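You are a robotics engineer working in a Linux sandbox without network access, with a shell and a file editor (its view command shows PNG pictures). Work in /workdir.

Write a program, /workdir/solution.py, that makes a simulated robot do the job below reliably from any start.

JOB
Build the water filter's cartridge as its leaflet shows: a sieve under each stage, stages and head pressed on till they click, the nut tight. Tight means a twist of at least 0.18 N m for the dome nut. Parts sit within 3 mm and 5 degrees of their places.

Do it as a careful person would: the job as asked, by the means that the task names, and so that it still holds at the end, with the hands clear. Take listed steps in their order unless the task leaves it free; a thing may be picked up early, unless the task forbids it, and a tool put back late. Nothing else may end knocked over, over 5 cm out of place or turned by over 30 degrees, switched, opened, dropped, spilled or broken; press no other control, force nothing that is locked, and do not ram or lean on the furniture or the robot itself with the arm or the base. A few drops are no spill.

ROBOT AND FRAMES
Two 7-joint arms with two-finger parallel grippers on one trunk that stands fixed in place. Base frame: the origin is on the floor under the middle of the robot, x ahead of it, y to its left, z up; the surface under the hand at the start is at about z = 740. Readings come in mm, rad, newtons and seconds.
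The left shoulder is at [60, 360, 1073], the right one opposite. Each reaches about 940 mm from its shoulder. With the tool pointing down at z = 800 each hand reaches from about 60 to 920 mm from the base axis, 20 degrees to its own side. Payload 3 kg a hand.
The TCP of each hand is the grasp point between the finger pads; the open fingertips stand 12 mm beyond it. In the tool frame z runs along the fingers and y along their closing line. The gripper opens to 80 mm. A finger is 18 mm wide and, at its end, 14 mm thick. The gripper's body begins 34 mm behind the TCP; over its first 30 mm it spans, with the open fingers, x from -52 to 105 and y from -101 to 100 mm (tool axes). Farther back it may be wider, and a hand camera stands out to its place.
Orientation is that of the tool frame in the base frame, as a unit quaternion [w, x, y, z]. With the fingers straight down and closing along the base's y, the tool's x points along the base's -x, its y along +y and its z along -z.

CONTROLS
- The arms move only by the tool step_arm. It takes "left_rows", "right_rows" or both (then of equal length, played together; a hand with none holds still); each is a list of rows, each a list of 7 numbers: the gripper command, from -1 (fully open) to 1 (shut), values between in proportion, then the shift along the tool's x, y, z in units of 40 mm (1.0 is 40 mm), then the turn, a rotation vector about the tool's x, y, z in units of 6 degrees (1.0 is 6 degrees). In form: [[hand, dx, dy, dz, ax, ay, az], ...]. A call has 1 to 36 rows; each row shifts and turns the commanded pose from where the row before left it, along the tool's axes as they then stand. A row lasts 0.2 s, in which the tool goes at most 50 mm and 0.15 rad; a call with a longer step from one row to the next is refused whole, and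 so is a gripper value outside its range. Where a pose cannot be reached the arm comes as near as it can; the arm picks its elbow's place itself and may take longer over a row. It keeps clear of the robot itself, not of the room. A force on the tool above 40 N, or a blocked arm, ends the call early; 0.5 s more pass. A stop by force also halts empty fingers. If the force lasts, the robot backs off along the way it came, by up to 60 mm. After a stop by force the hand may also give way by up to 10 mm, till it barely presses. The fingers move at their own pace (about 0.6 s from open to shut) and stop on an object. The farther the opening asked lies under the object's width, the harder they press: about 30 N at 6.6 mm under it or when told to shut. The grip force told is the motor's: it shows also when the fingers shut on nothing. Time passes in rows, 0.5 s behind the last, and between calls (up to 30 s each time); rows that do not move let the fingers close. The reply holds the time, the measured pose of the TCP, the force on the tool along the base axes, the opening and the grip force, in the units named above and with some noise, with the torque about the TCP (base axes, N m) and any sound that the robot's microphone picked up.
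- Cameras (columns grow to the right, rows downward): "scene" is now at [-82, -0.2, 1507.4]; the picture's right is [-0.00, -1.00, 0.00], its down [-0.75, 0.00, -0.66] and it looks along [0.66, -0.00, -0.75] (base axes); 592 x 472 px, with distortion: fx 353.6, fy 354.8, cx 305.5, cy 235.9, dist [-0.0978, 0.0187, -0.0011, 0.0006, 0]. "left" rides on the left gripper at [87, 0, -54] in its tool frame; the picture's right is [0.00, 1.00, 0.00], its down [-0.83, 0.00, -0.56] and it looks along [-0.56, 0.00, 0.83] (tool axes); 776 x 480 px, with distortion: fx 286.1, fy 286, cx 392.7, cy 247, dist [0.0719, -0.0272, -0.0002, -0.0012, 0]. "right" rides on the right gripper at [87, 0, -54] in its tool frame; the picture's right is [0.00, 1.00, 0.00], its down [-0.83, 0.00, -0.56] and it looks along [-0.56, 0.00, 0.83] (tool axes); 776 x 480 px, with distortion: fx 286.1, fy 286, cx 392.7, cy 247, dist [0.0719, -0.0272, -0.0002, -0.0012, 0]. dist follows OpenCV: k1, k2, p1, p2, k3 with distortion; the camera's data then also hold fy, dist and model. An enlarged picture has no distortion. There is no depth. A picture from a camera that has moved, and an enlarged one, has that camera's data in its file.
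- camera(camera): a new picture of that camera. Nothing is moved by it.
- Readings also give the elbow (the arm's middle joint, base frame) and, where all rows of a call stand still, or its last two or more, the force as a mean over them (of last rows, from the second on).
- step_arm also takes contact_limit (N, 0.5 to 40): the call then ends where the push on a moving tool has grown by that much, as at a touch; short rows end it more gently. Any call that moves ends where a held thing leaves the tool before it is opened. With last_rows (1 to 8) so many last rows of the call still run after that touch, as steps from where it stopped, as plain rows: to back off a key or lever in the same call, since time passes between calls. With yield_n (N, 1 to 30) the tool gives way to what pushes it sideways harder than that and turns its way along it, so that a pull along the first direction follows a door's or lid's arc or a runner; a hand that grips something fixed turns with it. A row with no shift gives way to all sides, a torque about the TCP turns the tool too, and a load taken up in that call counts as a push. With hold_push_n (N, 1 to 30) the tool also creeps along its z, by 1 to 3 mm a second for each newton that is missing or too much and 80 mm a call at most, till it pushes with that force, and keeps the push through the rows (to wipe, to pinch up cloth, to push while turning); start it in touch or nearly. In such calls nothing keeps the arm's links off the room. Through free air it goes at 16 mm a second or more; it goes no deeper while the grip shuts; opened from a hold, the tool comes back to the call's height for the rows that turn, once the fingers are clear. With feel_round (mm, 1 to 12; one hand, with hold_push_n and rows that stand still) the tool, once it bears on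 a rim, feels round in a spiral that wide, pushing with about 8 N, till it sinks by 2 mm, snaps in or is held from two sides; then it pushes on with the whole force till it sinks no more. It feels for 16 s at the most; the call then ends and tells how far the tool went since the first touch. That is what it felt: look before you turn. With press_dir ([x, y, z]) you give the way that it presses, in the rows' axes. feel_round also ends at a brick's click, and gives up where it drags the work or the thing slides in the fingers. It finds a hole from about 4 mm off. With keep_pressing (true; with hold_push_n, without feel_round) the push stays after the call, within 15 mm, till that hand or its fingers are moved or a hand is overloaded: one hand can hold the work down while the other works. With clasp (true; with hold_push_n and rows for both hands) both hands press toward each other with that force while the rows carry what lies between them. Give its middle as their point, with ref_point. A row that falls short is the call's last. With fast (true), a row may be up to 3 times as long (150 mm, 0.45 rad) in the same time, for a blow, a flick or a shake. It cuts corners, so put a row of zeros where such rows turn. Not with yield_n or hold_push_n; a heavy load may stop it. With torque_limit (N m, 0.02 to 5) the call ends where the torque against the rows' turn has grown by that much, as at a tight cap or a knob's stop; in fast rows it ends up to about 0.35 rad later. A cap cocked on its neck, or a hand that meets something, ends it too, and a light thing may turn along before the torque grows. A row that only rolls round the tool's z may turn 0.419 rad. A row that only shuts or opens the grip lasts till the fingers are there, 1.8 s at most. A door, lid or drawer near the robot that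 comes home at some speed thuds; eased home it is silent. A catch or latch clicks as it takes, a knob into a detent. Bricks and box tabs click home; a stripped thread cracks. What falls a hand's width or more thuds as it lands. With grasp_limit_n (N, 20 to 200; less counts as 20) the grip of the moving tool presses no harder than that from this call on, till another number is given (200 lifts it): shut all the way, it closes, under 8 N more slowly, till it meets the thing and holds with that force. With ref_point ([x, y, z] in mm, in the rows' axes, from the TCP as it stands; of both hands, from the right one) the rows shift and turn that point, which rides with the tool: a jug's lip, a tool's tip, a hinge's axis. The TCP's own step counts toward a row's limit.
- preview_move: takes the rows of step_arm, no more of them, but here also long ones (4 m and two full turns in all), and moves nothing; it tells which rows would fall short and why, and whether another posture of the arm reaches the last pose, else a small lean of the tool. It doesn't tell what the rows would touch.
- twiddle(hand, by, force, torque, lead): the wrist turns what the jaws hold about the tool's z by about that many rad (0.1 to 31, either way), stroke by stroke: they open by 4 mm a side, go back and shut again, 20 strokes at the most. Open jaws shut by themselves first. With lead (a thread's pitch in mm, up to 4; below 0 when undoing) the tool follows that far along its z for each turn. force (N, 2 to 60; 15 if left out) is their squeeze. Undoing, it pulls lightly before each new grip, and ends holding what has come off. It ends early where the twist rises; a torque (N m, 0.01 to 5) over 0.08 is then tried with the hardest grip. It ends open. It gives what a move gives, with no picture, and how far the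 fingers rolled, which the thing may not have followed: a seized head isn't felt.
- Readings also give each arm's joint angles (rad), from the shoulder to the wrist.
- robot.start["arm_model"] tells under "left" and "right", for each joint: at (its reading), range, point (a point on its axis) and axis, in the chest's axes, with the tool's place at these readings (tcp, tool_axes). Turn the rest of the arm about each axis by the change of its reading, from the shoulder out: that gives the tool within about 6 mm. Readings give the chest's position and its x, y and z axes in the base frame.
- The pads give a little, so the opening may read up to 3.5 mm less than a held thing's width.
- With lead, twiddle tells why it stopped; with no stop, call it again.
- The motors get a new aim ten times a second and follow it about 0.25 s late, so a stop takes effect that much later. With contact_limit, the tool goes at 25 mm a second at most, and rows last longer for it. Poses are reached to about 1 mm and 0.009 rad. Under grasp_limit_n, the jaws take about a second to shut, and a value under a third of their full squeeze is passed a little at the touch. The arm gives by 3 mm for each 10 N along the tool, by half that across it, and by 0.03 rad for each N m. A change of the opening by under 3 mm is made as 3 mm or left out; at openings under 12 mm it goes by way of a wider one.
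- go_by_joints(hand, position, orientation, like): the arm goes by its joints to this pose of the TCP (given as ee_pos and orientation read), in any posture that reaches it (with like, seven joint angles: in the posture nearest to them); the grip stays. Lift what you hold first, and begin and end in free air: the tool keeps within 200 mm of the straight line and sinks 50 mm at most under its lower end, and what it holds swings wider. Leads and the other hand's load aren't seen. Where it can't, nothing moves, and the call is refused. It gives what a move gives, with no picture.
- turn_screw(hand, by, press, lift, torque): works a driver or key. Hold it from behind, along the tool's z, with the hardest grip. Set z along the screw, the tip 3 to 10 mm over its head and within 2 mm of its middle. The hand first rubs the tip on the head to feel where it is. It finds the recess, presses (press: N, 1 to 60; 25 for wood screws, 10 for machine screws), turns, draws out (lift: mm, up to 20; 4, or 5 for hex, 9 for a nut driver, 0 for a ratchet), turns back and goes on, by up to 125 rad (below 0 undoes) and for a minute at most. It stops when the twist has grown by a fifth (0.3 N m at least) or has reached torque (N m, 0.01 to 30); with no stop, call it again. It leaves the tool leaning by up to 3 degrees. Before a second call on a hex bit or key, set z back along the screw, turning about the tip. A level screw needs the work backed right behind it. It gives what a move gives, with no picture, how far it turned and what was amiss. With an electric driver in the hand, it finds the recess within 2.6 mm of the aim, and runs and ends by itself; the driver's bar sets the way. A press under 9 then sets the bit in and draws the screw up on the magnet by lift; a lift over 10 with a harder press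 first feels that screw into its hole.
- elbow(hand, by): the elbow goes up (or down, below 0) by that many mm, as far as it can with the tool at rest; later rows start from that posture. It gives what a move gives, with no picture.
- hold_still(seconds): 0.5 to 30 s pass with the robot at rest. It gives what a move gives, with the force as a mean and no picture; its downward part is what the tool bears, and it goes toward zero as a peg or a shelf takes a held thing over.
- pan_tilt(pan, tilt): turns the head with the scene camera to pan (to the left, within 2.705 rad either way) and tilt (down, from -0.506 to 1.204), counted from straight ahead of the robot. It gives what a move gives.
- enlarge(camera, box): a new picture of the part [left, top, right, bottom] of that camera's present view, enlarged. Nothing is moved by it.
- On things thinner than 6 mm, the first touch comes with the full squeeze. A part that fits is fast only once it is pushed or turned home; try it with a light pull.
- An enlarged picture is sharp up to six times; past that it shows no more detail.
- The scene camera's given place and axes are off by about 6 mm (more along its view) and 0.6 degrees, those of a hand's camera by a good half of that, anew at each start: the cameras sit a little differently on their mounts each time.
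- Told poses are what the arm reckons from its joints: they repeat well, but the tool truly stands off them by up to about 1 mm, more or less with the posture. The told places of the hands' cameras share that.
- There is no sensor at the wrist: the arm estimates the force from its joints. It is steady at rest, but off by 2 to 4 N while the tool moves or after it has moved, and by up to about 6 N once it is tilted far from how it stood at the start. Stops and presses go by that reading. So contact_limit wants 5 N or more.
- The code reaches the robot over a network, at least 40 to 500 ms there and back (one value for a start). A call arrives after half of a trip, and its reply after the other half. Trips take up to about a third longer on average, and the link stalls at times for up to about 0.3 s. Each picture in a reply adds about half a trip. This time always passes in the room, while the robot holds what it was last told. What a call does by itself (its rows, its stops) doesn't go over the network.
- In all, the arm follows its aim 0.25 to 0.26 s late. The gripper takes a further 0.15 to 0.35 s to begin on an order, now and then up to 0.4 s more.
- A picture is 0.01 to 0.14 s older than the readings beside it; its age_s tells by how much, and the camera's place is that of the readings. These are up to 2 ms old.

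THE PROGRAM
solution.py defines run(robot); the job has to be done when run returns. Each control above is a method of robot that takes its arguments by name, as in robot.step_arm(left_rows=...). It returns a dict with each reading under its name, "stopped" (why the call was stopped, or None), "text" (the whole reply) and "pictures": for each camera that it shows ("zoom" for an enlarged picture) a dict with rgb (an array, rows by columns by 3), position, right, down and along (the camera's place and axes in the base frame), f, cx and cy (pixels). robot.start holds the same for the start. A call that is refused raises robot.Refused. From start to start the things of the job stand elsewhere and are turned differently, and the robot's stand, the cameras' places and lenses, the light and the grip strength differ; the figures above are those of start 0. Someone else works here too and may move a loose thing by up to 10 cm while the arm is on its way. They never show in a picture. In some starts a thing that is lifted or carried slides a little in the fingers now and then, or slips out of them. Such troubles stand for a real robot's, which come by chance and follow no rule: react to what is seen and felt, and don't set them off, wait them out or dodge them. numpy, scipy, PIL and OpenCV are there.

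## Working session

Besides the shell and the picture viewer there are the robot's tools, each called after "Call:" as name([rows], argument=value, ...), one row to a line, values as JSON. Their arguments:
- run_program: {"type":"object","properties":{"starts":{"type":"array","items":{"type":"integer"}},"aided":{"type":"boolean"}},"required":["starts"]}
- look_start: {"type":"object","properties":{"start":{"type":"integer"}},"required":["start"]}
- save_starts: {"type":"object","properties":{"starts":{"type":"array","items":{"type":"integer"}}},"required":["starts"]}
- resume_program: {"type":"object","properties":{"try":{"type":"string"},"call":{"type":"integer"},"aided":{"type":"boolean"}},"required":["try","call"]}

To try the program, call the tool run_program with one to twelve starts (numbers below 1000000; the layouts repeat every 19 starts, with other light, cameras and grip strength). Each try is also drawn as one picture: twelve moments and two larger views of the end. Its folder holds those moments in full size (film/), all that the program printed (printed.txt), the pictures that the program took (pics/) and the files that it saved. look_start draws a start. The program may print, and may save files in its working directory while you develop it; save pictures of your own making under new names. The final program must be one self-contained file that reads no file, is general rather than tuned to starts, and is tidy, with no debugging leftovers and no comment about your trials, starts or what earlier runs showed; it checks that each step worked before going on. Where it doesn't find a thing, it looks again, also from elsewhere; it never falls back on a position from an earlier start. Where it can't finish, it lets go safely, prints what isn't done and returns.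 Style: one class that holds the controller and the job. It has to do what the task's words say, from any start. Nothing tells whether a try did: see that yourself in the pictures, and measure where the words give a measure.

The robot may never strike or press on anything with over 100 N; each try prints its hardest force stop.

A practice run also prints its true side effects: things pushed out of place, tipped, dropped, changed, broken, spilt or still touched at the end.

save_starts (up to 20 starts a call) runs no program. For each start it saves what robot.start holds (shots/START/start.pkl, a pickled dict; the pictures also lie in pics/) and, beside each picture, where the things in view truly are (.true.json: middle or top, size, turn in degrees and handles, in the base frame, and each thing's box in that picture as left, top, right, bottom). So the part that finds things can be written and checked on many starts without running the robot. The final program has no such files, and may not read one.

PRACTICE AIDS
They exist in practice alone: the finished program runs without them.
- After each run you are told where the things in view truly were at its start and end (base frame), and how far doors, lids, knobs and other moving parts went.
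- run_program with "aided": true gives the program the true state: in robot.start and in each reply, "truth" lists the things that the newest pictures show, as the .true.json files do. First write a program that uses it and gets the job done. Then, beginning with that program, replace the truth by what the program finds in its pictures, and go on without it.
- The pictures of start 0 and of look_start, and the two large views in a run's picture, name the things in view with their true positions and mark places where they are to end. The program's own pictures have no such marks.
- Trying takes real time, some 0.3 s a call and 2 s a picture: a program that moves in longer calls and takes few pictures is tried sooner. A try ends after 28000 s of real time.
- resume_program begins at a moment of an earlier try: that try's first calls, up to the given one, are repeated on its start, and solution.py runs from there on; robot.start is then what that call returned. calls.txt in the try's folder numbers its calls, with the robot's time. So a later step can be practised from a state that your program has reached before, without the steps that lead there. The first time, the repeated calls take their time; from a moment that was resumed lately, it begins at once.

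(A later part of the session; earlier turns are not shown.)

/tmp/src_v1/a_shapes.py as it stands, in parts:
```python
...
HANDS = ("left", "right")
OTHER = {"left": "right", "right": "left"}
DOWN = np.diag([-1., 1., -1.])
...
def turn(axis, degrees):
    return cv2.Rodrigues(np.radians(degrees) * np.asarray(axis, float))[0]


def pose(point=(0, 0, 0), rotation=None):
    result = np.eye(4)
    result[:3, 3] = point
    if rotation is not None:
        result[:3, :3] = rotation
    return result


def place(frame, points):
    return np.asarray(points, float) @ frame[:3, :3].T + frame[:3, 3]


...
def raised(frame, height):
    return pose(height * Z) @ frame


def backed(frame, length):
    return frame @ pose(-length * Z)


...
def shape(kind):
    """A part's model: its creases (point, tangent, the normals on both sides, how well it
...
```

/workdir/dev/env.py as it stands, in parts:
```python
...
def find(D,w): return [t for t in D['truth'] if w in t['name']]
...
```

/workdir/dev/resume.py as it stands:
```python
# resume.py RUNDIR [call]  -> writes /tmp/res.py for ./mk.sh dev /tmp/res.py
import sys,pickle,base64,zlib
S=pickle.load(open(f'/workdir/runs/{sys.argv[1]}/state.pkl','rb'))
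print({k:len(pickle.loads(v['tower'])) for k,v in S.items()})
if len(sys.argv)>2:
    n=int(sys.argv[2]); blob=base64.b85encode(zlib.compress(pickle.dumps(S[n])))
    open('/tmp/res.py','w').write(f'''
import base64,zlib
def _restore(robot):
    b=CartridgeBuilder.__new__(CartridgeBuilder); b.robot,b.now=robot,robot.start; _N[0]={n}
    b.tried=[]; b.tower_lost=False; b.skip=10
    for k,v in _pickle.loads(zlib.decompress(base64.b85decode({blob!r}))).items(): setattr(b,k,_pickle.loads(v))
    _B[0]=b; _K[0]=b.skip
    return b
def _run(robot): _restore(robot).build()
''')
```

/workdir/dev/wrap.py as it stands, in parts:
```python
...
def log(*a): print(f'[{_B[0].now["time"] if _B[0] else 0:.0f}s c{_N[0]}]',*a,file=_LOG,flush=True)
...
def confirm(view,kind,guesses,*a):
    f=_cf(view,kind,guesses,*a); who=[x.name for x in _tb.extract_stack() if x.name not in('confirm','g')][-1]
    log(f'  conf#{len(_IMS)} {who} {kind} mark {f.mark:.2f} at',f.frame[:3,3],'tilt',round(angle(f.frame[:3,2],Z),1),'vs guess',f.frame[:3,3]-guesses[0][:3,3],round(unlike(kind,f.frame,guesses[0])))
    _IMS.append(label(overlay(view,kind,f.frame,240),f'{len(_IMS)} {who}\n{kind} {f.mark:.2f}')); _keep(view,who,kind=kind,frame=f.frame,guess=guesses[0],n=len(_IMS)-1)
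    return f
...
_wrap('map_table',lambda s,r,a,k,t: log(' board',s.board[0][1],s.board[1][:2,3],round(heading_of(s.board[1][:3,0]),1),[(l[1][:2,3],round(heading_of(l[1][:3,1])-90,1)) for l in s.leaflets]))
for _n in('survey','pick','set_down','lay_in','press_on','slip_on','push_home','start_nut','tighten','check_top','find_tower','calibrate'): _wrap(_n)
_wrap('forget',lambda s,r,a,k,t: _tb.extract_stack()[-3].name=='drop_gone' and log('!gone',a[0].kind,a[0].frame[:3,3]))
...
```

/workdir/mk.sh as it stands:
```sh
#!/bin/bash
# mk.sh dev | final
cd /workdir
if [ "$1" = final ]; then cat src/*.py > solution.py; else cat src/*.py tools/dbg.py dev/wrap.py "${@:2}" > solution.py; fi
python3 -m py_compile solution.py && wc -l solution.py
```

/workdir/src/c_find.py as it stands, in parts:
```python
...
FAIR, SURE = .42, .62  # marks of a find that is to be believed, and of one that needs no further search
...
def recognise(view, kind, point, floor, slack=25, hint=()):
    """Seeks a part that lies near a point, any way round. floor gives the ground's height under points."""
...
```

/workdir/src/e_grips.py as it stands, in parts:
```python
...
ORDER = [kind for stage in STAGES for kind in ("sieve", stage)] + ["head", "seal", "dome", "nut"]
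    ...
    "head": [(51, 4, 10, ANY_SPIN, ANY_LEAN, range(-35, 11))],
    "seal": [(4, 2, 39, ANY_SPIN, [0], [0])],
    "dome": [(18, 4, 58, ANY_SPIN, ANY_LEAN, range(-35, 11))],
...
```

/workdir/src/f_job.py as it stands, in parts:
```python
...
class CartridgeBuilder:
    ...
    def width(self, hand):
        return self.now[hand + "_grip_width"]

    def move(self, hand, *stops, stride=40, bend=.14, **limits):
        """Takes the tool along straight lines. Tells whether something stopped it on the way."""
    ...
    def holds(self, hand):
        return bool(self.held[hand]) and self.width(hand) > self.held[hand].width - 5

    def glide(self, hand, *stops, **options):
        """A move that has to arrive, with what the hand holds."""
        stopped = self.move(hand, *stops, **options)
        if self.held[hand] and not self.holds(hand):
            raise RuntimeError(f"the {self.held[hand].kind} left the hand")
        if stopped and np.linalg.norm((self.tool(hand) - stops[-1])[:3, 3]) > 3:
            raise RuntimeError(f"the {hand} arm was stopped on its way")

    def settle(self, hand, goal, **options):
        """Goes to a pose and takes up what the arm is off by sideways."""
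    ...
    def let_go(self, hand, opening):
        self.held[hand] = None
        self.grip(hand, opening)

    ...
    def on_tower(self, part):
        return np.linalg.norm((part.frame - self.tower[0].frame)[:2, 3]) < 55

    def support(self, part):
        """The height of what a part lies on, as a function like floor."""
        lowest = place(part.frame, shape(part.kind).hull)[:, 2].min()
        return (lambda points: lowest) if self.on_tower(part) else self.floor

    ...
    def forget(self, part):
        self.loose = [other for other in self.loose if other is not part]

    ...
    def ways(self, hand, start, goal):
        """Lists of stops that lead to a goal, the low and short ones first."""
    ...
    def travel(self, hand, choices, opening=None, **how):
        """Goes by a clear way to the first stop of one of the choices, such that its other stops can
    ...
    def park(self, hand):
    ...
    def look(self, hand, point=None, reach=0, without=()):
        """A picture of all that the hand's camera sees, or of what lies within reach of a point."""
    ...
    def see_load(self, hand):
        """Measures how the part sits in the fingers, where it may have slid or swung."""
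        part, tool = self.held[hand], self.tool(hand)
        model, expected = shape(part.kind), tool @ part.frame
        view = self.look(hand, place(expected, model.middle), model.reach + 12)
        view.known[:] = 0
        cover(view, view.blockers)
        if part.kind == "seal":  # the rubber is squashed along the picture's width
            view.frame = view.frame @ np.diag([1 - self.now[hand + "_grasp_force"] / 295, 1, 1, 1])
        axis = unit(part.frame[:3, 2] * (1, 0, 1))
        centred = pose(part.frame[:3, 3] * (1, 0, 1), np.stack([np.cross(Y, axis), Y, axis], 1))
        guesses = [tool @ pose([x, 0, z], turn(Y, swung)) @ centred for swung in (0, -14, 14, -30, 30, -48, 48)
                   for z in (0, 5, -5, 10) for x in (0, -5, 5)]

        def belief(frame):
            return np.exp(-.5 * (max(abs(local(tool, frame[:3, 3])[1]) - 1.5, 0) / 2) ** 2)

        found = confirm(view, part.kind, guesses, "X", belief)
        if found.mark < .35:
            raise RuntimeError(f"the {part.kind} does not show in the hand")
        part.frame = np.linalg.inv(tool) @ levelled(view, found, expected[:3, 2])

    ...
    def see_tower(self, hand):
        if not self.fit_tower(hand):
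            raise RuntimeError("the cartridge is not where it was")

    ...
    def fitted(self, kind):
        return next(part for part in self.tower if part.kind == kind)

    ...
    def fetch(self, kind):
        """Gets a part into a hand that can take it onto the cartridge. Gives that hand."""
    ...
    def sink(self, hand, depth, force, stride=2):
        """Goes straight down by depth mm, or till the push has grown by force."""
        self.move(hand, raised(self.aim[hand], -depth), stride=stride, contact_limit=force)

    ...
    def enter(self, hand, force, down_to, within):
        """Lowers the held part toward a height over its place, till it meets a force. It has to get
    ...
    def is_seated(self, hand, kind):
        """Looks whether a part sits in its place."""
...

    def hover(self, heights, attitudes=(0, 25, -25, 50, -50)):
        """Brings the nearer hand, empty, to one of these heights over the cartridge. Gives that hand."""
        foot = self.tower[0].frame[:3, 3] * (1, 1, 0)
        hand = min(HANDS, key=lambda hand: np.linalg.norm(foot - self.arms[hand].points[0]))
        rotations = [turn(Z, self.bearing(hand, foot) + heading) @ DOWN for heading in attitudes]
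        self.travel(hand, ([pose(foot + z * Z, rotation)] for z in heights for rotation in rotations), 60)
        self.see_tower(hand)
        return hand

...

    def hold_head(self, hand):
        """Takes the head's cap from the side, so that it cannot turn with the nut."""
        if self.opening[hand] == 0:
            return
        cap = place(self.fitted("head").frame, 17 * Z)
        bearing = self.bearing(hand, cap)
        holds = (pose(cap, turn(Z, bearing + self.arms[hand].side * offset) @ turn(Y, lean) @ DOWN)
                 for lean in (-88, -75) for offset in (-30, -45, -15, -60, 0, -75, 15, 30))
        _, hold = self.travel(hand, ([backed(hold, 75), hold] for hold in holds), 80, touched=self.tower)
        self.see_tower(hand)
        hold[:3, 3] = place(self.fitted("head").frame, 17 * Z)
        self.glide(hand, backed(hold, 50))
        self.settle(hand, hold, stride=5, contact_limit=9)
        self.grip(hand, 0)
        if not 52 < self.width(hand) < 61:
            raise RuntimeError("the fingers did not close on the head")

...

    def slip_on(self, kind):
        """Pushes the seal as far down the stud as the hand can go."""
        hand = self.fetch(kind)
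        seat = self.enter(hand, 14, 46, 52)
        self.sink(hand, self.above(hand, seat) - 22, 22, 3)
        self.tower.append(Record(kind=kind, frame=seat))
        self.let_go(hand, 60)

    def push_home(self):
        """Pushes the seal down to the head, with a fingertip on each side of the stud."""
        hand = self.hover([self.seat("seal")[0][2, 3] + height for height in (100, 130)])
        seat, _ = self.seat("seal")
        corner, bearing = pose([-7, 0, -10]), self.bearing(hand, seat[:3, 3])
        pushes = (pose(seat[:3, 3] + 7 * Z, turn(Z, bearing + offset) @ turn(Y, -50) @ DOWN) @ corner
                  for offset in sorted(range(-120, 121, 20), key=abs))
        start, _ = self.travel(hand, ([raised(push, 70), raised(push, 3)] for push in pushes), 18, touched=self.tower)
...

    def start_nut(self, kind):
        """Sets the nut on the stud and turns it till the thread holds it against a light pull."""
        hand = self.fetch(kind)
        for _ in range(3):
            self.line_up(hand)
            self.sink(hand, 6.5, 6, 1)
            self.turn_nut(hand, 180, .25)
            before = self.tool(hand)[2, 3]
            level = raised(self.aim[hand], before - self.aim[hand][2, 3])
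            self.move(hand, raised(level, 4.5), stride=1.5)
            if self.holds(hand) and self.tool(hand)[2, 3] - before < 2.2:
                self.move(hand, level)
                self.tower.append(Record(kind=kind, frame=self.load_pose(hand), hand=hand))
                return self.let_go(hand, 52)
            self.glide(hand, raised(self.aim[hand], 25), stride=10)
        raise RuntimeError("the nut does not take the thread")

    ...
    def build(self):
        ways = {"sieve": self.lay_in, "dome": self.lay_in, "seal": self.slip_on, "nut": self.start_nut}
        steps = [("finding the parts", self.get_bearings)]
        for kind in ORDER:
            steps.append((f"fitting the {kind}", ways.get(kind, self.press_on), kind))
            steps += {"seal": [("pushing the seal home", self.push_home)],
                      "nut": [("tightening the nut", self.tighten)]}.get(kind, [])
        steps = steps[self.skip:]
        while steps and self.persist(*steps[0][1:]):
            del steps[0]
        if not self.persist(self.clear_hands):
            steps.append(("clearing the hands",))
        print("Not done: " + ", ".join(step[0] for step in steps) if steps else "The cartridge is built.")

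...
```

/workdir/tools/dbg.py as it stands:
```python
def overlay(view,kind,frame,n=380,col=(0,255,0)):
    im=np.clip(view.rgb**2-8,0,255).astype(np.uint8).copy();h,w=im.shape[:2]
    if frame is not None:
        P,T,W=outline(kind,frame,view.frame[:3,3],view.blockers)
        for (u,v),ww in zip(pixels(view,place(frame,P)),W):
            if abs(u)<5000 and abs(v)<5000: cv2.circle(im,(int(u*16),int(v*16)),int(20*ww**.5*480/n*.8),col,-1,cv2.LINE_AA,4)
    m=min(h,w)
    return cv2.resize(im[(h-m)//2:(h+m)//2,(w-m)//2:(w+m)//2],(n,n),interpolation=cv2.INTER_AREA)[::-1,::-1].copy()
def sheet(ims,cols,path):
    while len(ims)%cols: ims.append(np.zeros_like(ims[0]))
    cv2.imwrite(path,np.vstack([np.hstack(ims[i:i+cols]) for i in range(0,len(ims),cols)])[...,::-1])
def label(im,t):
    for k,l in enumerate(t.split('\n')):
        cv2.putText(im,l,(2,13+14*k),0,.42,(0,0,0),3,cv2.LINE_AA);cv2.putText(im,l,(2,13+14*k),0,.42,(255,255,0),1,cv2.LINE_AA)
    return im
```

```bash
cd /workdir && ls runs/016_start20; cat runs/016_start20/log.txt | cut -c1-200 | sed -n 1,110p; head -5 runs/016_start20/calls.txt; tail -3 runs/016_start20/calls.txt
```

```text
calls.txt
film
film.png
log.txt
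pics
printed.txt
sheet0.jpg
solution.py
state.pkl
views.pkl
[525s c264]     step r 5  [ 662.   -84.4 1121. ] F [ 0.1 -0.1  0. ] Mz 0.08 0.16 w 33.3 0  
[529s c265]     step r 11  [ 403.7 -451.  1103. ] F [ 0.3 -1.2  1.1] Mz 0.02 0.12 w 33.3 0  
[529s c265] slip_on seal
[529s c267] pick seal
[529s c267]  plan seal right spin 15 lean 0 slope 1 heading 15 tilt None spare 0 0.0s
[532s c268]     step r 9  [ 564.3 -212.6  826.8] F [-0.3 -0.9  1.9] Mz -0.02 0.15 w 61.4 0  
[532s c269]   seek#0 inspect seal mark 0.79 score 1755 at [ 566.4 -211.9  760.2] tilt 0.9 vs guess [0.5 0.5 0.9]
[534s c270]     step r 1  [ 565.6 -212.   801.4] F [ 0.2 -1.3  1.3] Mz 0.0 0.28 w 61.4 0  
[536s c271]     step r 7 {'contact_limit': 9} [ 565.1 -212.3  766. ] F [0.9 0.  2.6] Mz 0.02 -0.05 w 61.4 0  
[538s c272]     step r 1  [ 565.5 -212.5  766. ] F [ 1.1 -0.2  2.5] Mz 0.02 -0.07 w 33.3 32  
[538s c272] !! pick the fingers did not close on the seal
[538s c273]     step r 1  [ 565.5 -212.4  766. ] F [ 1.  -0.3  2.4] Mz 0.04 -0.07 w 55.4 0  
[540s c274]     step r 5  [ 565.6 -212.5  826.4] F [1.7 0.  1.2] Mz 0.05 0.16 w 55.4 0  
[542s c275]     step r 9  [ 402.9 -450.9 1103. ] F [ 1.8 -0.4 -0.7] Mz 0.0 0.08 w 55.4 0  
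[542s c275] slip_on seal
[542s c277] pick seal
[542s c277]  plan seal right spin 60 lean 0 slope 0 heading 60 tilt None spare 0 0.0s
[545s c278]     step r 9  [ 566. -212.  826.] F [ 0.6 -0.6  2.1] Mz 0.02 0.14 w 61.4 0  
[545s c279]   seek#1 inspect seal mark 0.80 score 1788 at [ 566.3 -212.5  760. ] tilt 0.8 vs guess [-0.4 -0.7  0.3]
[549s c280]     step r 1  [ 565.4 -213.1  801.7] F [ 1.5 -0.5  0.7] Mz 0.14 0.07 w 61.4 0  
[551s c281]     step r 7 {'contact_limit': 9} [ 564.9 -213.   766.9] F [ 0.  -0.5  2.8] Mz 0.12 0.15 w 61.4 0  
[553s c282]     step r 1  [ 565.3 -213.3  767.3] F [ 3.  -1.2  4.7] Mz 0.09 0.1 w 36.3 32  
[554s c283]     step r 5  [ 564.4 -213.1  821. ] F [ 0.4 -0.1 -1. ] Mz 0.06 0.13 w 33.7 30  
[558s c284]     step r 16  [ 660.3  -83.7 1081.7] F [ 0.3 -0.7  1.5] Mz -0.02 0.25 w 33.7 30  
[558s c285]  tower#2 head [658.2 -84.2 946.8] 0.73
[558s c286]   conf#3 see_load seal mark 0.79 at [ 663.2  -82.3 1072.9] tilt 0.5 vs guess [ 1.7  0.8 -1. ] 1
[558s c286]  load [-2.9 -0.   8.2] axis [0.007, 0.004, -1.0]
[561s c287]     step r 3  [ 655.7  -85.2 1051.6] F [-0.1  0.3  1.8] Mz -0.01 0.18 w 33.7 30  
[562s c288]     step r 5 {'contact_limit': 7} [ 655.7  -85.  1040.1] F [ 0.5 -0.7  2.4] Mz -0.04 0.32 w 33.7 30  
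[564s c289]     step r 8 {'contact_limit': 14} [ 656.   -85.1 1032.3] F [-0.2  0.3 12.8] Mz -0.04 0.22 w 38.0 32  
[566s c290]     step r 4  [ 656.   -85.6 1059.7] F [-0.2 -0.8  0.5] Mz 0.09 0.1 w 38.0 32  
[567s c291]     step r 1  [ 656.   -85.6 1081.8] F [ 1.2 -0.3  0.8] Mz 0.14 0.24 w 38.0 32  
[567s c292]  tower#4 head [658.3 -84.2 946.4] 0.74
[567s c293]   conf#5 see_load seal mark 0.69 at [ 650.7  -88.1 1080.2] tilt 5.8 vs guess [-7.7 -3.7  6.7] 5
[567s c293]  load [ 5.8 -0.   1.7] axis [-0.085, 0.0, -0.996]
[569s c294]     step r 3  [ 663.5  -82.  1045.6] F [ 0.  -0.7  2.5] Mz 0.06 0.3 w 38.0 32  
[571s c295]     step r 5 {'contact_limit': 7} [ 663.8  -81.9 1038. ] F [-0.1 -1.1  2.6] Mz 0.04 0.15 w 38.0 32  stopped in row 5 (right hand): touch
[571s c295] !! slip_on the right arm was stopped on its way
[572s c296]     step r 3  [ 663.6  -81.8 1062.7] F [-1.  -1.   1.2] Mz 0.05 0.3 w 38.0 32  
[572s c296] set_down right
[576s c297]     step r 17  [ 568.  -252.9  808.9] F [ 1.7 -0.1  1.1] Mz 0.12 0.19 w 38.0 32  
[579s c298]     step r 9 {'contact_limit': 7} [ 567.8 -253.   769.5] F [ 0.5 -0.3  2.6] Mz 0.13 0.14 w 38.0 32  
[580s c299]     step r 1  [ 568.5 -255.7  769.9] F [ 1.  -4.2  2.2] Mz 0.11 0.26 w 49.2 0  
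[582s c300]     step r 5  [ 593.5 -247.5  823.6] F [ 0.2  0.  -0.4] Mz 0.02 0.09 w 50.2 0  
[582s c301]   seek#6 inspect seal mark 0.81 score 1615 at [ 565.3 -253.   752.5] tilt 0.1 vs guess [  3.3   1.3 -18. ]
[582s c302]   seek#7 inspect seal mark 0.82 score 1895 at [ 565.3 -253.   752.4] tilt 0.2 vs guess [ 0.  0. -0.]
[589s c303]     step r 9  [ 403.7 -451.3 1103.2] F [ 0.  -0.7  0.8] Mz -0.03 0.15 w 50.2 0  
[589s c303] slip_on seal
[589s c305] pick seal
[589s c305]  plan seal right spin 330 lean 0 slope 0 heading -30 tilt None spare 0 0.0s
[592s c306]     step r 9  [ 563.6 -255.   825.8] F [ 0.7 -0.3  1.9] Mz 0.08 0.17 w 61.1 0  
[592s c307]   seek#8 inspect seal mark 0.79 score 1775 at [ 565.1 -253.1  752.4] tilt 0.8 vs guess [-0.2 -0.2 -0. ]
[596s c308]     step r 1  [ 563.6 -254.4  801.5] F [0.5 0.2 2.4] Mz 0.06 0.12 w 61.1 0  
[598s c309]     step r 8 {'contact_limit': 9} [ 564.  -254.9  772.1] F [ 0.2 -0.6  1.1] Mz 0.1 0.24 w 61.1 0  stopped in row 8 (right hand): touch
[598s c309] !! pick the right arm was stopped on its way
[600s c310]     step r 5  [ 563.8 -254.6  832.5] F [ 0.  -0.5  0.3] Mz 0.07 -0.07 w 61.1 0  
[602s c311]     step r 9  [ 402.5 -450.9 1102.4] F [0.9 0.8 1.5] Mz 0.05 0.14 w 61.1 0  
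[602s c311] slip_on seal
[602s c313] pick seal
[602s c313]  plan seal right spin 285 lean 0 slope 0 heading -75 tilt None spare 0 0.0s
[605s c314]     step r 10  [ 563.8 -253.5  826. ] F [-0.3 -0.5  1.9] Mz 0.04 0.14 w 61.1 0  
[605s c315]   seek#9 inspect seal mark 0.79 score 1769 at [ 565.5 -252.8  752.4] tilt 0.8 vs guess [0.2 0.4 0.4]
[608s c316]     step r 1  [ 564.1 -254.1  801.9] F [ 0.1 -0.9  2.3] Mz 0.06 0.2 w 61.1 0  
[610s c317]     step r 8 {'contact_limit': 9} [ 563.9 -253.8  766.1] F [ 0.4 -1.2  2. ] Mz 0.1 0.12 w 61.1 0  
[612s c318]     step r 1  [ 563.9 -253.8  766. ] F [ 0.3 -1.4  2.1] Mz 0.12 0.12 w 33.7 32  
[613s c319]     step r 5  [ 564.2 -254.1  821.6] F [ 1.  -0.2 -1. ] Mz 0.11 -0.01 w 33.3 32  
[618s c320]     step r 23  [ 660.2  -85.  1087.1] F [ 0.6 -0.7  0.4] Mz 0.03 0.13 w 33.3 33  
[618s c321]  tower#10 head [658.1 -82.  946.5] 0.72
[618s c322]   conf#11 see_load seal mark 0.79 at [ 660.4  -85.2 1072.7] tilt 0.8 vs guess [ 0.5  0.1 -0.4] 0
[618s c322]  load [-0.1 -0.1 14.4] axis [-0.004, -0.009, -1.0]
[621s c323]     step r 3  [ 658.   -81.1 1057.1] F [-0.5 -0.3  2.9] Mz 0.07 0.2 w 33.3 32  
[622s c324]     step r 4 {'contact_limit': 7} [ 658.2  -81.7 1044.9] F [ 0.6 -0.3  2.5] Mz 0.04 0.32 w 33.3 32  
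[624s c325]     step r 7 {'contact_limit': 14} [ 659.   -81.2 1037.8] F [ 1.3 -1.2 11.8] Mz 0.04 0.19 w 37.3 32  
[627s c326]     step r 10 {'contact_limit': 22} [ 658.3  -81.9 1008.1] F [ 1.8  0.3 11.9] Mz 0.04 0.15 w 38.0 32  
[628s c327]     step r 1  [ 658.3  -82.  1007.7] F [1.6 0.1 1.9] Mz 0.09 0.11 w 59.7 0  
[628s c327] DONE slip_on seal
[630s c328]     step r 4  [ 658.2  -82.1 1061.7] F [0.3 0.6 0.5] Mz 0.05 0.02 w 59.7 0  
[633s c329]     step r 11  [ 403.1 -451.1 1102. ] F [0.9 0.4 1.4] Mz -0.01 0.21 w 59.7 0  
[633s c329] push_home
[636s c330]     step r 11  [ 658.6  -82.9 1070.6] F [ 1.3 -0.4 -0.6] Mz 0.07 0.28 w 59.7 0  
[636s c331]  tower#12 head [658.2 -82.2 946.8] 0.61
[641s c332]     step r 7  [ 655.9  -82.3 1058.2] F [-2.1 -1.1  1. ] Mz 0.05 0.25 w 18.5 0  
[641s c333]     step r 1  [ 655.9  -82.4 1058.2] F [-2. -1.  1.] Mz 0.04 0.25 w 18.5 0  
[642s c334]     step r 1  [ 655.7  -83.6 1058.2] F [-2.  -0.2  0.7] Mz 0.04 0.19 w 18.5 0  
[647s c335]     step r 29 {'contact_limit': 20} [ 657.2  -82.9 1009.7] F [-0.6  0.5  4.3] Mz 0.1 0.36 w 18.5 0  stopped in row 23 (right hand): touch
[648s c336]     step r 4  [ 656.3  -83.6 1043.8] F [-1.6  0.   0.2] Mz 0.08 0.24 w 18.5 0  
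[648s c337]   conf#13 is_seated seal mark 0.08 at [655.5 -84.3 971.9] tilt 6.6 vs guess [-2.6 -2.1  0.1] 7
[648s c337] !! push_home the seal does not lie on the head
[650s c338]     step r 4  [ 656.9  -83.6 1103.2] F [-0.8 -0.1  0.5] Mz 0.17 0.27 w 18.5 0  
[654s c339]     step r 10  [ 404.7 -451.1 1103.5] F [-0.3  1.1  1.2] Mz 0.05 -0.1 w 18.5 0  
[655s c340]     go_by_joints None
[655s c340] push_home
[658s c341]     step r 10  [ 659.3  -83.4 1069.5] F [ 1.5 -1.   0.4] Mz 0.0 0.07 w 60.1 0  
[658s c342]  tower#14 head [658.3 -82.1 946.7] 0.62
[661s c343]     step r 7  [ 656.6  -85.1 1059.7] F [-0.6 -1.9  1.7] Mz 0.03 0.49 w 17.8 0  
[662s c344]     step r 1  [ 656.8  -85.2 1059.7] F [-0.9 -2.1  1.9] Mz 0.04 0.55 w 17.8 0  
[663s c345]     step r 1  [ 655.4  -83.4 1059.6] F [-0.6 -1.9  1.8] Mz 0.04 0.58 w 17.8 0  
[668s c346]     step r 29 {'contact_limit': 20} [ 656.7  -82.4 1009.5] F [-0.8  0.3  3.6] Mz 0.05 0.38 w 17.8 0  stopped in row 23 (right hand): touch
[669s c347]     step r 4  [ 656.2  -83.6 1043. ] F [-1.8  0.3 -0.1] Mz 0.06 0.35 w 17.8 0  
[669s c348]   conf#15 is_seated seal mark 0.09 at [653.1 -84.8 972.9] tilt 7.5 vs guess [-5.3 -2.7  1.2] 7
[669s c348] !! push_home the seal does not lie on the head
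[671s c349]     step r 5  [ 656.2  -83.7 1103.6] F [-0.9 -0.6 -0.4] Mz 0.02 0.24 w 17.8 0  
[674s c350]     step r 10  [ 399.7 -449.1 1100.7] F [1.2 1.  1. ] Mz 0.16 0.14 w 17.8 0  
[674s c350] push_home
[676s c351]     step r 11  [ 660.2  -83.1 1070.1] F [-1.1 -1.5  0.3] Mz 0.06 0.1 w 59.7 0  
[676s c352]  tower#16 head [658.1 -81.6 946.6] 0.61
[680s c353]     step r 7  [ 656.9  -84.  1059.5] F [-0.9 -0.1  0. ] Mz 0.01 0.46 w 18.5 0  
[681s c354]     step r 1  [ 657.   -83.9 1059.5] F [-0.8 -0.3  0. ] Mz 0.01 0.47 w 18.5 0  
[682s c355]     step r 1  [ 655.7  -82.6 1059.6] F [ 0.1 -0.4  0.4] Mz 0.0 0.45 w 18.5 0  
[682s c356]     step r 1  [ 655.7  -83.2 1059.3] F [ 0.1 -0.3  0.3] Mz -0.02 0.41 w 18.5 0  
1 1.5 s step_arm
2 2.9 s step_arm
3 2.9 s enlarge
4 3.0 s enlarge
5 4.4 s enlarge
424 800.8 s step_arm
425 803.4 s step_arm
426 804.6 s go_by_joints
```

```bash
cd /workdir && sed -n 262,266p runs/016_start20/calls.txt; sed -n 325,330p runs/016_start20/calls.txt; grep -n "seal" runs/0*_start6/printed.txt | head -20; ls runs/016_start20/film
```

```text
262 522.2 s step_arm
263 523.7 s step_arm
264 525.4 s step_arm
265 529.0 s step_arm
266 529.0 s enlarge
325 624.4 s step_arm
326 626.9 s step_arm
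327 628.3 s step_arm
328 629.8 s step_arm
329 632.9 s step_arm
330 636.4 s step_arm
00_522s.png
01_551s.png
02_580s.png
03_580s.png
04_612s.png
05_647s.png
06_681s.png
07_718s.png
08_756s.png
09_756s.png
10_798s.png
11_805s.png
```

```bash
cd /workdir && cat > /tmp/seal.py <<'EOF'
def _run(robot):
    b=_restore(robot); hand='right'
    b.glide(hand, raised(b.aim[hand],60))
    seat,_=b.seat('seal'); log('seat',seat[:3,3])
    cap=place(b.fitted('head').frame,50*Z); bearing=b.bearing('left',cap)
    holds=(pose(cap,turn(Z,bearing+o)@turn(Y,-110)@DOWN) for o in(-30,-45,-15,-60,0))
    try: b.travel('left',([raised(backed(h,110),-30)] for h in holds),80)
    except RuntimeError as e:
        holds=(pose(cap,turn(Z,bearing+o)@turn(Y,-88)@DOWN) for o in(-30,-45,-15,-60,0))
        b.travel('left',([backed(h,130)] for h in holds),80)
    def snap(t):
        v=b.look('left',place(seat,25*Z),45); _IMS.append(label(overlay(v,'seal',None,240),t))
    snap('before')
    corner,bearing=pose([-7,0,-10]),b.bearing(hand,seat[:3,3])
    for lean in(-50,-80):
        pushes=(pose(seat[:3,3]+7*Z,turn(Z,bearing+o)@turn(Y,lean)@DOWN)@corner for o in sorted(range(-120,121,20),key=abs))
        try: start,_=b.travel(hand,([raised(p,70),raised(p,10)] for p in pushes),18,touched=b.tower)
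        except RuntimeError: continue
        b.settle(hand,start); b.glide(hand,raised(b.aim[hand],-44),stride=8); snap('near')
        for i in range(14):
            st=b.move(hand,raised(b.aim[hand],-3),stride=3); snap(f'{lean} {i} F{b.now["right_ft_force"][2]:.0f}')
            if st or b.now['right_ft_force'][2]>31: break
        b.glide(hand,raised(b.aim[hand],60),stride=10); snap('after')
        if b.is_seated(hand,'seal'): break
EOF
python3 dev/resume.py 016_start20 327 && ./mk.sh dev /tmp/res.py /tmp/seal.py
```

```text
{327: 11, 423: 11, 426: 11}
1756 solution.py
```

Call:
resume_program(try="016_start20", call=327)

```text
start 20: the program ran to its end; ended at 665 s after 42 calls; force stops 1, the hardest at 52 N; side effects: fc head is still touched; picture: runs/018_start20/film.png
truly, at the start (base frame, mm): sieve disc middle [669.0, 40.0, 758.0], turned -95.0 degrees; sieve disc middle [671.0, 125.0, 758.0], turned -95.0 degrees; sieve disc middle [549.0, 99.0, 758.0], turned -109.0 degrees; sieve disc middle [617.0, 197.0, 758.0], turned -169.0 degrees; rubber seal middle [567.0, -212.0, 762.0], turned -95.0 degrees; ceramic dome middle [743.0, -238.0, 774.0], turned 90.0 degrees; clay bead stage middle [668.0, -459.0, 763.0], turned -131.0 degrees; sand stage middle [785.0, -110.0, 775.0], turned -171.0 degrees; zeolite stage middle [766.0, -348.0, 775.0], turned -173.0 degrees; carbon stage middle [743.0, 196.0, 775.0], turned -59.0 degrees; cartridge head middle [652.0, -210.0, 793.0], turned -95.0 degrees; dome nut middle [747.0, -454.0, 750.0], turned 163.0 degrees; mineral stone cage middle [663.0, -85.0, 784.0], turned -95.0 degrees; filter cartridge leaflet middle [921.0, -333.0, 873.0], turned -94.0 degrees; filter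 parts board middle [663.0, -85.0, 750.0], turned -95.0 degrees
truly, at the end (base frame, mm): rubber seal middle [644.0, -88.0, 991.0], turned -49.0 degrees; ceramic dome middle [738.0, -236.0, 774.0], turned 89.0 degrees; clay bead stage middle [643.0, -88.0, 829.0], turned -93.0 degrees; sand stage middle [643.0, -88.0, 864.0], turned -177.0 degrees; zeolite stage middle [643.0, -88.0, 899.0], turned -150.0 degrees; carbon stage middle [643.0, -88.0, 934.0], turned -82.0 degrees; cartridge head middle [644.0, -88.0, 988.0], turned -115.0 degrees; dome nut middle [747.0, -454.0, 750.0], turned 163.0 degrees; mineral stone cage middle [643.0, -88.0, 784.0], turned -97.0 degrees; filter parts board middle [660.0, -82.0, 750.0], turned -96.0 degrees; syrup stand leaflet middle [955.0, 115.0, 873.0], turned -95.0 degrees; filter cartridge leaflet middle [921.0, -333.0, 873.0], turned -94.0 degrees
Traceback (most recent call last):
  File "solution.py", line 1719, in run
    try: _run(robot)
         ~~~~^^^^^^^
  File "solution.py", line 1751, in _run
    b.settle(hand,start); b.glide(hand,raised(b.aim[hand],-44),stride=8); snap('near')
                          ~~~~~~~^^^^^^^^^^^^^^^^^^^^^^^^^^^^^^^^^^^^^^^
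  File "solution.py", line 867, in glide
    raise RuntimeError(f"the {hand} arm was stopped on its way")
RuntimeError: the right arm was stopped on its way
```

```bash
cd /workdir && cut -c1-190 runs/018_start20/log.txt | head -60
```

```text
[629s c328]     step r 2  [ 658.   -82.  1061.8] F [ 1.3 -0.7 -0.1] Mz 0.1 0.11 w 59.7 0  
[629s c328] seat [658.1 -82.  971.5]
[635s c329]     step l 17  [667.   20.5 928.9] F [-0.6 -2.2 -0.2] Mz 0.24 0.12 w 79.9 0  
[637s c331]     step r 7  [ 656.   -83.8 1058.6] F [-0.3 -0.6  1.2] Mz 0.27 0.25 w 18.5 0  
[638s c332]     step r 1  [ 656.2  -83.7 1058.5] F [-0.5 -0.6  0.8] Mz 0.26 0.3 w 18.5 0  
[639s c333]     step r 1  [ 655.1  -83.4 1058.6] F [-0.5 -0.5  0.5] Mz 0.25 0.26 w 18.5 0  
[640s c334]     step r 6  [ 654.9  -83.3 1014.5] F [-1.5  0.   1.2] Mz 0.26 0.27 w 18.5 0  
[642s c336]     step r 2  [ 654.9  -83.8 1013.3] F [-1.6 -0.2  4.2] Mz 0.28 0.36 w 18.5 0  
[642s c338]     step r 2  [ 655.2  -83.9 1013.2] F [-1.5  0.2  7.5] Mz 0.28 0.33 w 18.5 0  
[644s c340]     step r 2  [ 655.8  -83.3 1011.7] F [ 0.1  0.7 11.5] Mz 0.24 0.25 w 18.5 0  
[645s c342]     step r 2  [ 656.2  -82.5 1009.9] F [ 1.4  1.3 12.9] Mz 0.26 0.15 w 18.5 0  
[646s c344]     step r 2  [ 657.3  -81.9 1008.5] F [ 3.3  2.  14.6] Mz 0.26 0.26 w 18.5 0  
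[647s c346]     step r 2  [ 657.5  -81.8 1008.1] F [ 4.5  2.5 19.6] Mz 0.27 0.26 w 18.5 0  
[648s c348]     step r 2  [ 657.7  -81.4 1007.5] F [ 5.2  3.1 22.2] Mz 0.28 0.3 w 18.5 0  
[649s c350]     step r 2  [ 658.7  -80.3 1006.5] F [ 6.7  3.9 25.7] Mz 0.27 0.27 w 18.5 0  
[650s c352]     step r 2  [ 658.9  -79.9 1005.1] F [ 7.8  4.4 28.1] Mz 0.25 0.49 w 18.5 0  
[651s c354]     step r 2  [656.8 -81.8 998.4] F [ 2.6  1.3 25.2] Mz 0.34 0.5 w 19.1 2  
[652s c356]     step r 2  [656.8 -81.8 998.2] F [ 3.   2.  30.1] Mz 0.34 0.58 w 19.1 2  
[653s c358]     step r 2  [657.2 -81.8 998.1] F [ 1.4  1.2 33.4] Mz 0.34 0.51 w 19.1 2  
[655s c360]     step r 6  [ 656.6  -82.4 1038.8] F [-0.3 -0.7 -0.3] Mz 0.39 0.28 w 18.5 0  
[655s c362]   conf#15 is_seated seal mark 0.10 at [660.3 -79.5 971.1] tilt 1.6 vs guess [ 2.2  2.5 -0.4] 2
[660s c363]     step r 20  [ 657.4  -89.  1056.2] F [0.1 2.  0.4] Mz 0.27 0.49 w 18.5 0  
[661s c364]     step r 1  [ 657.   -88.8 1056.2] F [0.  1.9 0.1] Mz 0.26 0.48 w 18.5 0  
[661s c365]     step r 1  [ 655.   -90.7 1056.6] F [0.6 2.2 0.2] Mz 0.22 0.48 w 18.5 0  
[662s c366]     step r 1  [ 654.   -89.4 1056.4] F [0.7 1.8 0.4] Mz 0.23 0.66 w 18.5 0  
[663s c367]     step r 1  [ 655.   -89.4 1056.5] F [0.1 2.  0.7] Mz 0.27 0.55 w 18.5 0  
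[664s c368]     step r 1  [ 654.8  -90.4 1056.4] F [0.4 3.  0.7] Mz 0.25 0.5 w 18.5 0  
[665s c369]     step r 6  [ 655.8  -89.9 1038.3] F [-1.4  1.4  5.7] Mz 0.15 0.44 w 18.5 0  stopped in row 6 (right hand): the force on the tool passed its limit at 52 N (the readings are fro
[665s c369] Traceback (most recent call last):
  File "solution.py", line 1719, in run
    try: _run(robot)
         ~~~~^^^^^^^
  File "solution.py", line 1751, in _run
    b.settle(hand,start); b.glide(hand,raised(b.aim[hand],-44),stride=8); snap('near')
                          ~~~~~~~^^^^^^^^^^^^^^^^^^^^^^^^^^^^^^^^^^^^^^^
  File "solution.py", line 867, in glide
    raise RuntimeError(f"the {hand} arm was stopped on its way")
RuntimeError: the right arm was stopped on its way

[665s c369] real 253 cpu 2
```

View /workdir/runs/018_start20/sheet0.jpg

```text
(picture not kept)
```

```bash
cd /workdir
cat > /tmp/seal.py <<'EOF'
def _run(robot):
    b=_restore(robot); hand='right'
    b.glide(hand, raised(b.aim[hand],60))
    seat,_=b.seat('seal'); log('seat',seat[:3,3])
    def snap(t):
        v=b.look(hand,place(seat,20*Z),45); _IMS.append(label(overlay(v,'seal',None,240),t))
    bearing=b.bearing(hand,seat[:3,3])
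    pushes=(pose(seat[:3,3]+15*Z,turn(Z,bearing+o)@turn(Y,-86)@DOWN) for o in sorted(range(-120,121,15),key=abs))
    start,_=b.travel(hand,([raised(p,62),raised(p,1)] for p in pushes),20,touched=b.tower)
    snap('start'); b.settle(hand,start); b.glide(hand,raised(b.aim[hand],-34),stride=8,contact_limit=8); snap('near')
    for i in range(18):
        st=b.move(hand,raised(b.aim[hand],-3),stride=3.1); snap(f'{i} F{b.now["right_ft_force"][2]:.0f}')
        if st or b.now['right_ft_force'][2]>28 or np.hypot(*b.now['right_ft_force'][:2])>7: break
    b.glide(hand,raised(b.aim[hand],60),stride=10); snap('after')
    log(b.is_seated(hand,'seal'))
EOF
python3 dev/resume.py 016_start20 327 && ./mk.sh dev /tmp/res.py /tmp/seal.py
```

```text
{327: 11, 423: 11, 426: 11}
1747 solution.py
```

Call:
resume_program(try="016_start20", call=327)

```text
start 20: the program ran to its end; ended at 651 s after 37 calls; force stops 0; side effects: none; picture: runs/019_start20/film.png
truly, at the start (base frame, mm): sieve disc middle [669.0, 40.0, 758.0], turned -95.0 degrees; sieve disc middle [671.0, 125.0, 758.0], turned -95.0 degrees; sieve disc middle [549.0, 99.0, 758.0], turned -109.0 degrees; sieve disc middle [617.0, 197.0, 758.0], turned -169.0 degrees; rubber seal middle [567.0, -212.0, 762.0], turned -95.0 degrees; ceramic dome middle [743.0, -238.0, 774.0], turned 90.0 degrees; clay bead stage middle [668.0, -459.0, 763.0], turned -131.0 degrees; sand stage middle [785.0, -110.0, 775.0], turned -171.0 degrees; zeolite stage middle [766.0, -348.0, 775.0], turned -173.0 degrees; carbon stage middle [743.0, 196.0, 775.0], turned -59.0 degrees; cartridge head middle [652.0, -210.0, 793.0], turned -95.0 degrees; dome nut middle [747.0, -454.0, 750.0], turned 163.0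 degrees; mineral stone cage middle [663.0, -85.0, 784.0], turned -95.0 degrees; filter cartridge leaflet middle [921.0, -333.0, 873.0], turned -94.0 degrees; filter parts board middle [663.0, -85.0, 750.0], turned -95.0 degrees
truly, at the end (base frame, mm): rubber seal middle [659.0, -82.0, 974.0], turned -42.0 degrees; ceramic dome middle [739.0, -236.0, 774.0], turned 89.0 degrees; clay bead stage middle [658.0, -82.0, 829.0], turned -91.0 degrees; sand stage middle [658.0, -82.0, 864.0], turned -175.0 degrees; zeolite stage middle [658.0, -82.0, 899.0], turned -148.0 degrees; carbon stage middle [658.0, -82.0, 934.0], turned -80.0 degrees; cartridge head middle [658.0, -82.0, 988.0], turned -113.0 degrees; dome nut middle [747.0, -454.0, 750.0], turned 163.0 degrees; mineral stone cage middle [658.0, -82.0, 784.0], turned -95.0 degrees; filter parts board middle [660.0, -82.0, 750.0], turned -96.0 degrees; syrup stand leaflet middle [955.0, 115.0, 873.0], turned -95.0 degrees; filter cartridge leaflet middle [921.0, -333.0, 873.0], turned -94.0 degrees
```

```bash
cd /workdir && cut -c1-190 runs/019_start20/log.txt | head -60
```

```text
[629s c328]     step r 2  [ 658.2  -82.  1062.3] F [ 1.2 -0.8 -0.1] Mz 0.08 0.07 w 59.7 0  
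[629s c328] seat [658.1 -82.  971.5]
[633s c329]     step r 17  [ 658.7  -81.9 1047.5] F [-1.3  2.9  0.8] Mz 0.11 0.23 w 19.8 0  
[634s c331]     step r 1  [ 658.7  -82.  1046.3] F [-0.9  2.5  1. ] Mz 0.06 0.31 w 19.8 0  
[635s c332]     step r 1  [ 658.7  -82.  1046.4] F [-0.9  2.5  1.1] Mz 0.05 0.29 w 19.8 0  
[636s c333]     step r 1  [ 657.8  -81.8 1046.6] F [-0.1  2.3  0.5] Mz 0.07 0.36 w 19.8 0  
[638s c334]     step r 5 {'contact_limit': 8} [ 657.6  -82.1 1012.7] F [-0.3  1.7  1.2] Mz 0.07 0.51 w 19.8 0  
[638s c336]     step r 1  [ 657.5  -81.7 1009.7] F [0.4 1.4 1. ] Mz 0.06 0.52 w 19.8 0  
[639s c338]     step r 1  [ 657.6  -81.8 1008.4] F [0.3 1.  4.3] Mz 0.07 0.54 w 19.8 0  
[640s c340]     step r 1  [ 657.8  -81.9 1007.5] F [-0.6  1.3 10.5] Mz 0.08 0.39 w 19.8 0  
[641s c342]     step r 1  [ 658.1  -82.  1004.7] F [-0.5  2.6 10.7] Mz 0.06 0.37 w 19.8 0  
[642s c344]     step r 1  [ 658.   -81.4 1002.1] F [ 0.   2.1 11.4] Mz 0.06 0.49 w 19.8 0  
[643s c346]     step r 1  [658.6 -82.  998.9] F [-1.   3.1 11.8] Mz 0.08 0.43 w 19.8 0  
[643s c348]     step r 1  [658.2 -82.1 995.8] F [-0.4  3.1 11.9] Mz 0.07 0.41 w 19.8 0  
[644s c350]     step r 1  [658.2 -82.  993.1] F [-0.2  2.9 11.7] Mz 0.09 0.34 w 19.8 0  
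[645s c352]     step r 1  [658.1 -82.1 990.3] F [-0.1  2.5 12.5] Mz 0.1 0.45 w 19.8 0  
[646s c354]     step r 1  [658.  -81.9 987.1] F [-0.1  3.  12.2] Mz 0.08 0.37 w 19.8 0  
[647s c356]     step r 1  [658.3 -81.7 986.5] F [-0.7  3.  17.4] Mz 0.08 0.34 w 19.8 0  
[648s c358]     step r 1  [658.4 -81.7 986.1] F [-2.   1.9 25.1] Mz 0.07 0.41 w 19.8 0  
[648s c360]     step r 1  [658.4 -81.8 985.5] F [-3.4  1.  30.5] Mz 0.07 0.36 w 19.5 0  
[650s c362]     step r 7  [ 657.6  -82.3 1034. ] F [-1.2  1.7  0.2] Mz 0.12 0.31 w 19.8 0  
[650s c364]   conf#16 is_seated seal mark 0.15 at [659.6 -81.5 971.6] tilt 2.0 vs guess [1.5 0.5 0.1] 2
[650s c364] False
[650s c364] real 70 cpu 1
```

View /workdir/runs/019_start20/sheet0.jpg

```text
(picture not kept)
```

```bash
cd /workdir && python3 - <<'EOF'
import re
p='src/f_job.py'; s=open(p).read()
def rep(a,b,n=1):
    global s
    assert s.count(a)==n,(s.count(a),a)
    s=s.replace(a,b)
rep('''        return bool(self.held[hand]) and self.width(hand) > self.held[hand].width - 5
''','''        return bool(self.held[hand]) and self.width(hand) > 2
''')
rep('''        if part.kind == "seal":  # the rubber is squashed along the picture's width
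            view.frame = view.frame @ np.diag([1 - self.now[hand + "_grasp_force"] / 295, 1, 1, 1])
''','')
rep('''        found = confirm(view, part.kind, guesses, "X", belief)
        if found.mark < .35:
''','''        squashes = (.9, .95, 1) if part.kind == "seal" else (1,)  # rubber gives along the picture's width
        views = [Record(**dict(vars(view), frame=view.frame @ np.diag([squash, 1, 1, 1]))) for squash in squashes]
        view, found = max(((view, confirm(view, part.kind, guesses, "X", belief)) for view in views),
                          key=lambda pair: pair[1].mark)
        if found.mark < .35:
''')
a=s.index('    def slip_on(self, kind):'); b=s.index('    def start_nut(self, kind):')
s=s[:a]+'''    def slip_on(self, kind):
        """Slips the seal over the stud, unless it hangs there already, and pushes it down to the head."""
        hanging = [part for part in self.loose if part.kind == kind and self.on_tower(part)]
        if hanging:
            self.forget(hanging[0])
        else:
            hand = self.fetch(kind)
            self.enter(hand, 24, 22, 46)
            self.let_go(hand, 60)
            self.glide(hand, raised(self.aim[hand], 55), stride=12)
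        self.push_down(self.nearer_hand())
        if not self.check_top(kind):
            raise RuntimeError("the seal does not lie on the head")

'''+s[b:]
a=s.index('    def hover(self'); b=s.index('    def hold_head(self')
s=s[:a]+'''    def nearer_hand(self):
        """Leaves the cartridge to the hand that is nearer to it. Gives that hand."""
        hand = min(HANDS, key=lambda hand: np.linalg.norm(self.tower[0].frame[:3, 3] - self.arms[hand].points[0]))
        self.park(OTHER[hand])
        return hand

    def attitudes_at(self, hand, point, leans, offsets):
        """Poses of the tool at a point: leaned by so much, and turned by so much to the hand's own side."""
        bearing, side = self.bearing(hand, point), self.arms[hand].side
        return (pose(point, turn(Z, bearing + side * offset) @ turn(Y, lean) @ DOWN)
                for lean in leans for offset in offsets)

    def check_top(self, kind):
        """Looks whether a part has come to lie on the cartridge. Tells whether it is fitted."""
        hand, model, (seat, depth) = self.nearer_hand(), shape(kind), self.seat(kind)
        over = place(seat, max(depth + 30, model.height + 40) * Z)
        tools = self.attitudes_at(hand, over, (0, -20), (0, -25, 25, -50, 50))
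        self.travel(hand, ([raised(tool, more)] for tool in tools for more in (0, 30)), 60)
        self.see_tower(hand)
        seat, _ = self.seat(kind)
        if kind in ("sieve", "dome", "seal") and self.is_seated(hand, kind):
            self.tower.append(Record(kind=kind, frame=seat))
            return True
        finds = []
        for guess in (raised(seat, height) for height in np.linspace(0, depth, int(depth / 15) + 2)):
            middle, floor = place(guess, model.middle), self.support(Record(kind=kind, frame=guess))
            view = self.look(hand, middle, model.reach + 25, self.tower)
            finds.append(recognise(view, kind, middle, floor, 20, [guess]))
        best = max(finds, key=lambda find: find.mark)
        if best.mark > FAIR and self.on_tower(best):
            self.loose.append(best)
        self.park(hand)
        return False

    def push_down(self, hand):
        """Pushes the seal down the stud, with a finger lying flat on it at each side."""
        seat, depth = self.seat("seal")
        ends = self.attitudes_at(hand, place(seat, 15 * Z), [-86], sorted(range(-105, 106, 15), key=abs))
        start, _ = self.travel(hand, ([raised(end, depth + 4), raised(end, 1)] for end in ends), 20, touched=self.tower)
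        self.settle(hand, start)
        self.sink(hand, depth + 25, 28, 3)
        self.glide(hand, start, stride=10)

'''+s[b:]
rep('''        cap = place(self.fitted("head").frame, 17 * Z)
        bearing = self.bearing(hand, cap)
        holds = (pose(cap, turn(Z, bearing + self.arms[hand].side * offset) @ turn(Y, lean) @ DOWN)
                 for lean in (-88, -75) for offset in (-30, -45, -15, -60, 0, -75, 15, 30))
''','''        cap = place(self.fitted("head").frame, 17 * Z)
        holds = self.attitudes_at(hand, cap, (-88, -75), (-30, -45, -15, -60, 0, -75, 15, 30))
''')
rep('''        steps = [("finding the parts", self.get_bearings)]
        for kind in ORDER:
            steps.append((f"fitting the {kind}", ways.get(kind, self.press_on), kind))
            steps += {"seal": [("pushing the seal home", self.push_home)],
                      "nut": [("tightening the nut", self.tighten)]}.get(kind, [])
''','''        steps = [("finding the parts", self.get_bearings),
                 *((f"fitting the {kind}", ways.get(kind, self.press_on), kind) for kind in ORDER),
                 ("tightening the nut", self.tighten)]
''')
open(p,'w').write(s)
p='src/e_grips.py'; s=open(p).read()
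rep('"seal": [(4, 2, 39,','"seal": [(4, 9, 37,')
open(p,'w').write(s)
p='dev/wrap.py'; s=open(p).read()
rep("'push_home',","'push_down',")
open(p,'w').write(s)
EOF
python3 dev/resume.py 013_start20 263 && ./mk.sh dev /tmp/res.py
```

```text
{73: 2, 91: 3, 110: 4, 131: 5, 149: 6, 170: 7, 225: 8, 246: 9, 263: 10}
1736 solution.py
```

Call:
resume_program(try="013_start20", call=263)

```text
start 20: the program ran to its end; ended at 811 s after 152 calls; force stops 0; side effects: none; picture: runs/020_start20/film.png
truly, at the start (base frame, mm): sieve disc middle [669.0, 40.0, 758.0], turned -95.0 degrees; sieve disc middle [671.0, 125.0, 758.0], turned -95.0 degrees; sieve disc middle [549.0, 99.0, 758.0], turned -109.0 degrees; sieve disc middle [617.0, 197.0, 758.0], turned -169.0 degrees; rubber seal middle [567.0, -212.0, 762.0], turned -95.0 degrees; ceramic dome middle [743.0, -238.0, 774.0], turned 90.0 degrees; clay bead stage middle [668.0, -459.0, 763.0], turned -131.0 degrees; sand stage middle [785.0, -110.0, 775.0], turned -171.0 degrees; zeolite stage middle [766.0, -348.0, 775.0], turned -173.0 degrees; carbon stage middle [743.0, 196.0, 775.0], turned -59.0 degrees; cartridge head middle [652.0, -210.0, 793.0], turned -95.0 degrees; dome nut middle [747.0, -454.0, 750.0], turned 163.0 degrees; mineral stone cage middle [663.0, -85.0, 784.0], turned -95.0 degrees; filter cartridge leaflet middle [921.0, -333.0, 873.0], turned -94.0 degrees; filter parts board middle [663.0, -85.0, 750.0], turned -95.0 degrees
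truly, at the end (base frame, mm): rubber seal middle [661.0, -85.0, 974.0], turned -88.0 degrees; ceramic dome middle [660.0, -84.0, 999.0], turned 70.0 degrees; clay bead stage middle [661.0, -84.0, 829.0], turned -91.0 degrees; sand stage middle [661.0, -84.0, 864.0], turned -174.0 degrees; zeolite stage middle [661.0, -84.0, 899.0], turned -148.0 degrees; carbon stage middle [661.0, -84.0, 934.0], turned -80.0 degrees; cartridge head middle [661.0, -84.0, 988.0], turned -113.0 degrees; dome nut middle [747.0, -454.0, 750.0], turned 163.0 degrees
Setback: no hand can take the nut.
Setback: no hand can take the nut.
Setback: no hand can take the nut.
Setback: no hand can take the nut.
Setback: no hand can take the nut.
Setback: no hand can take the nut.
Setback: no hand can take the nut.
Setback: no hand can take the nut.
Not done: fitting the nut, tightening the nut
```

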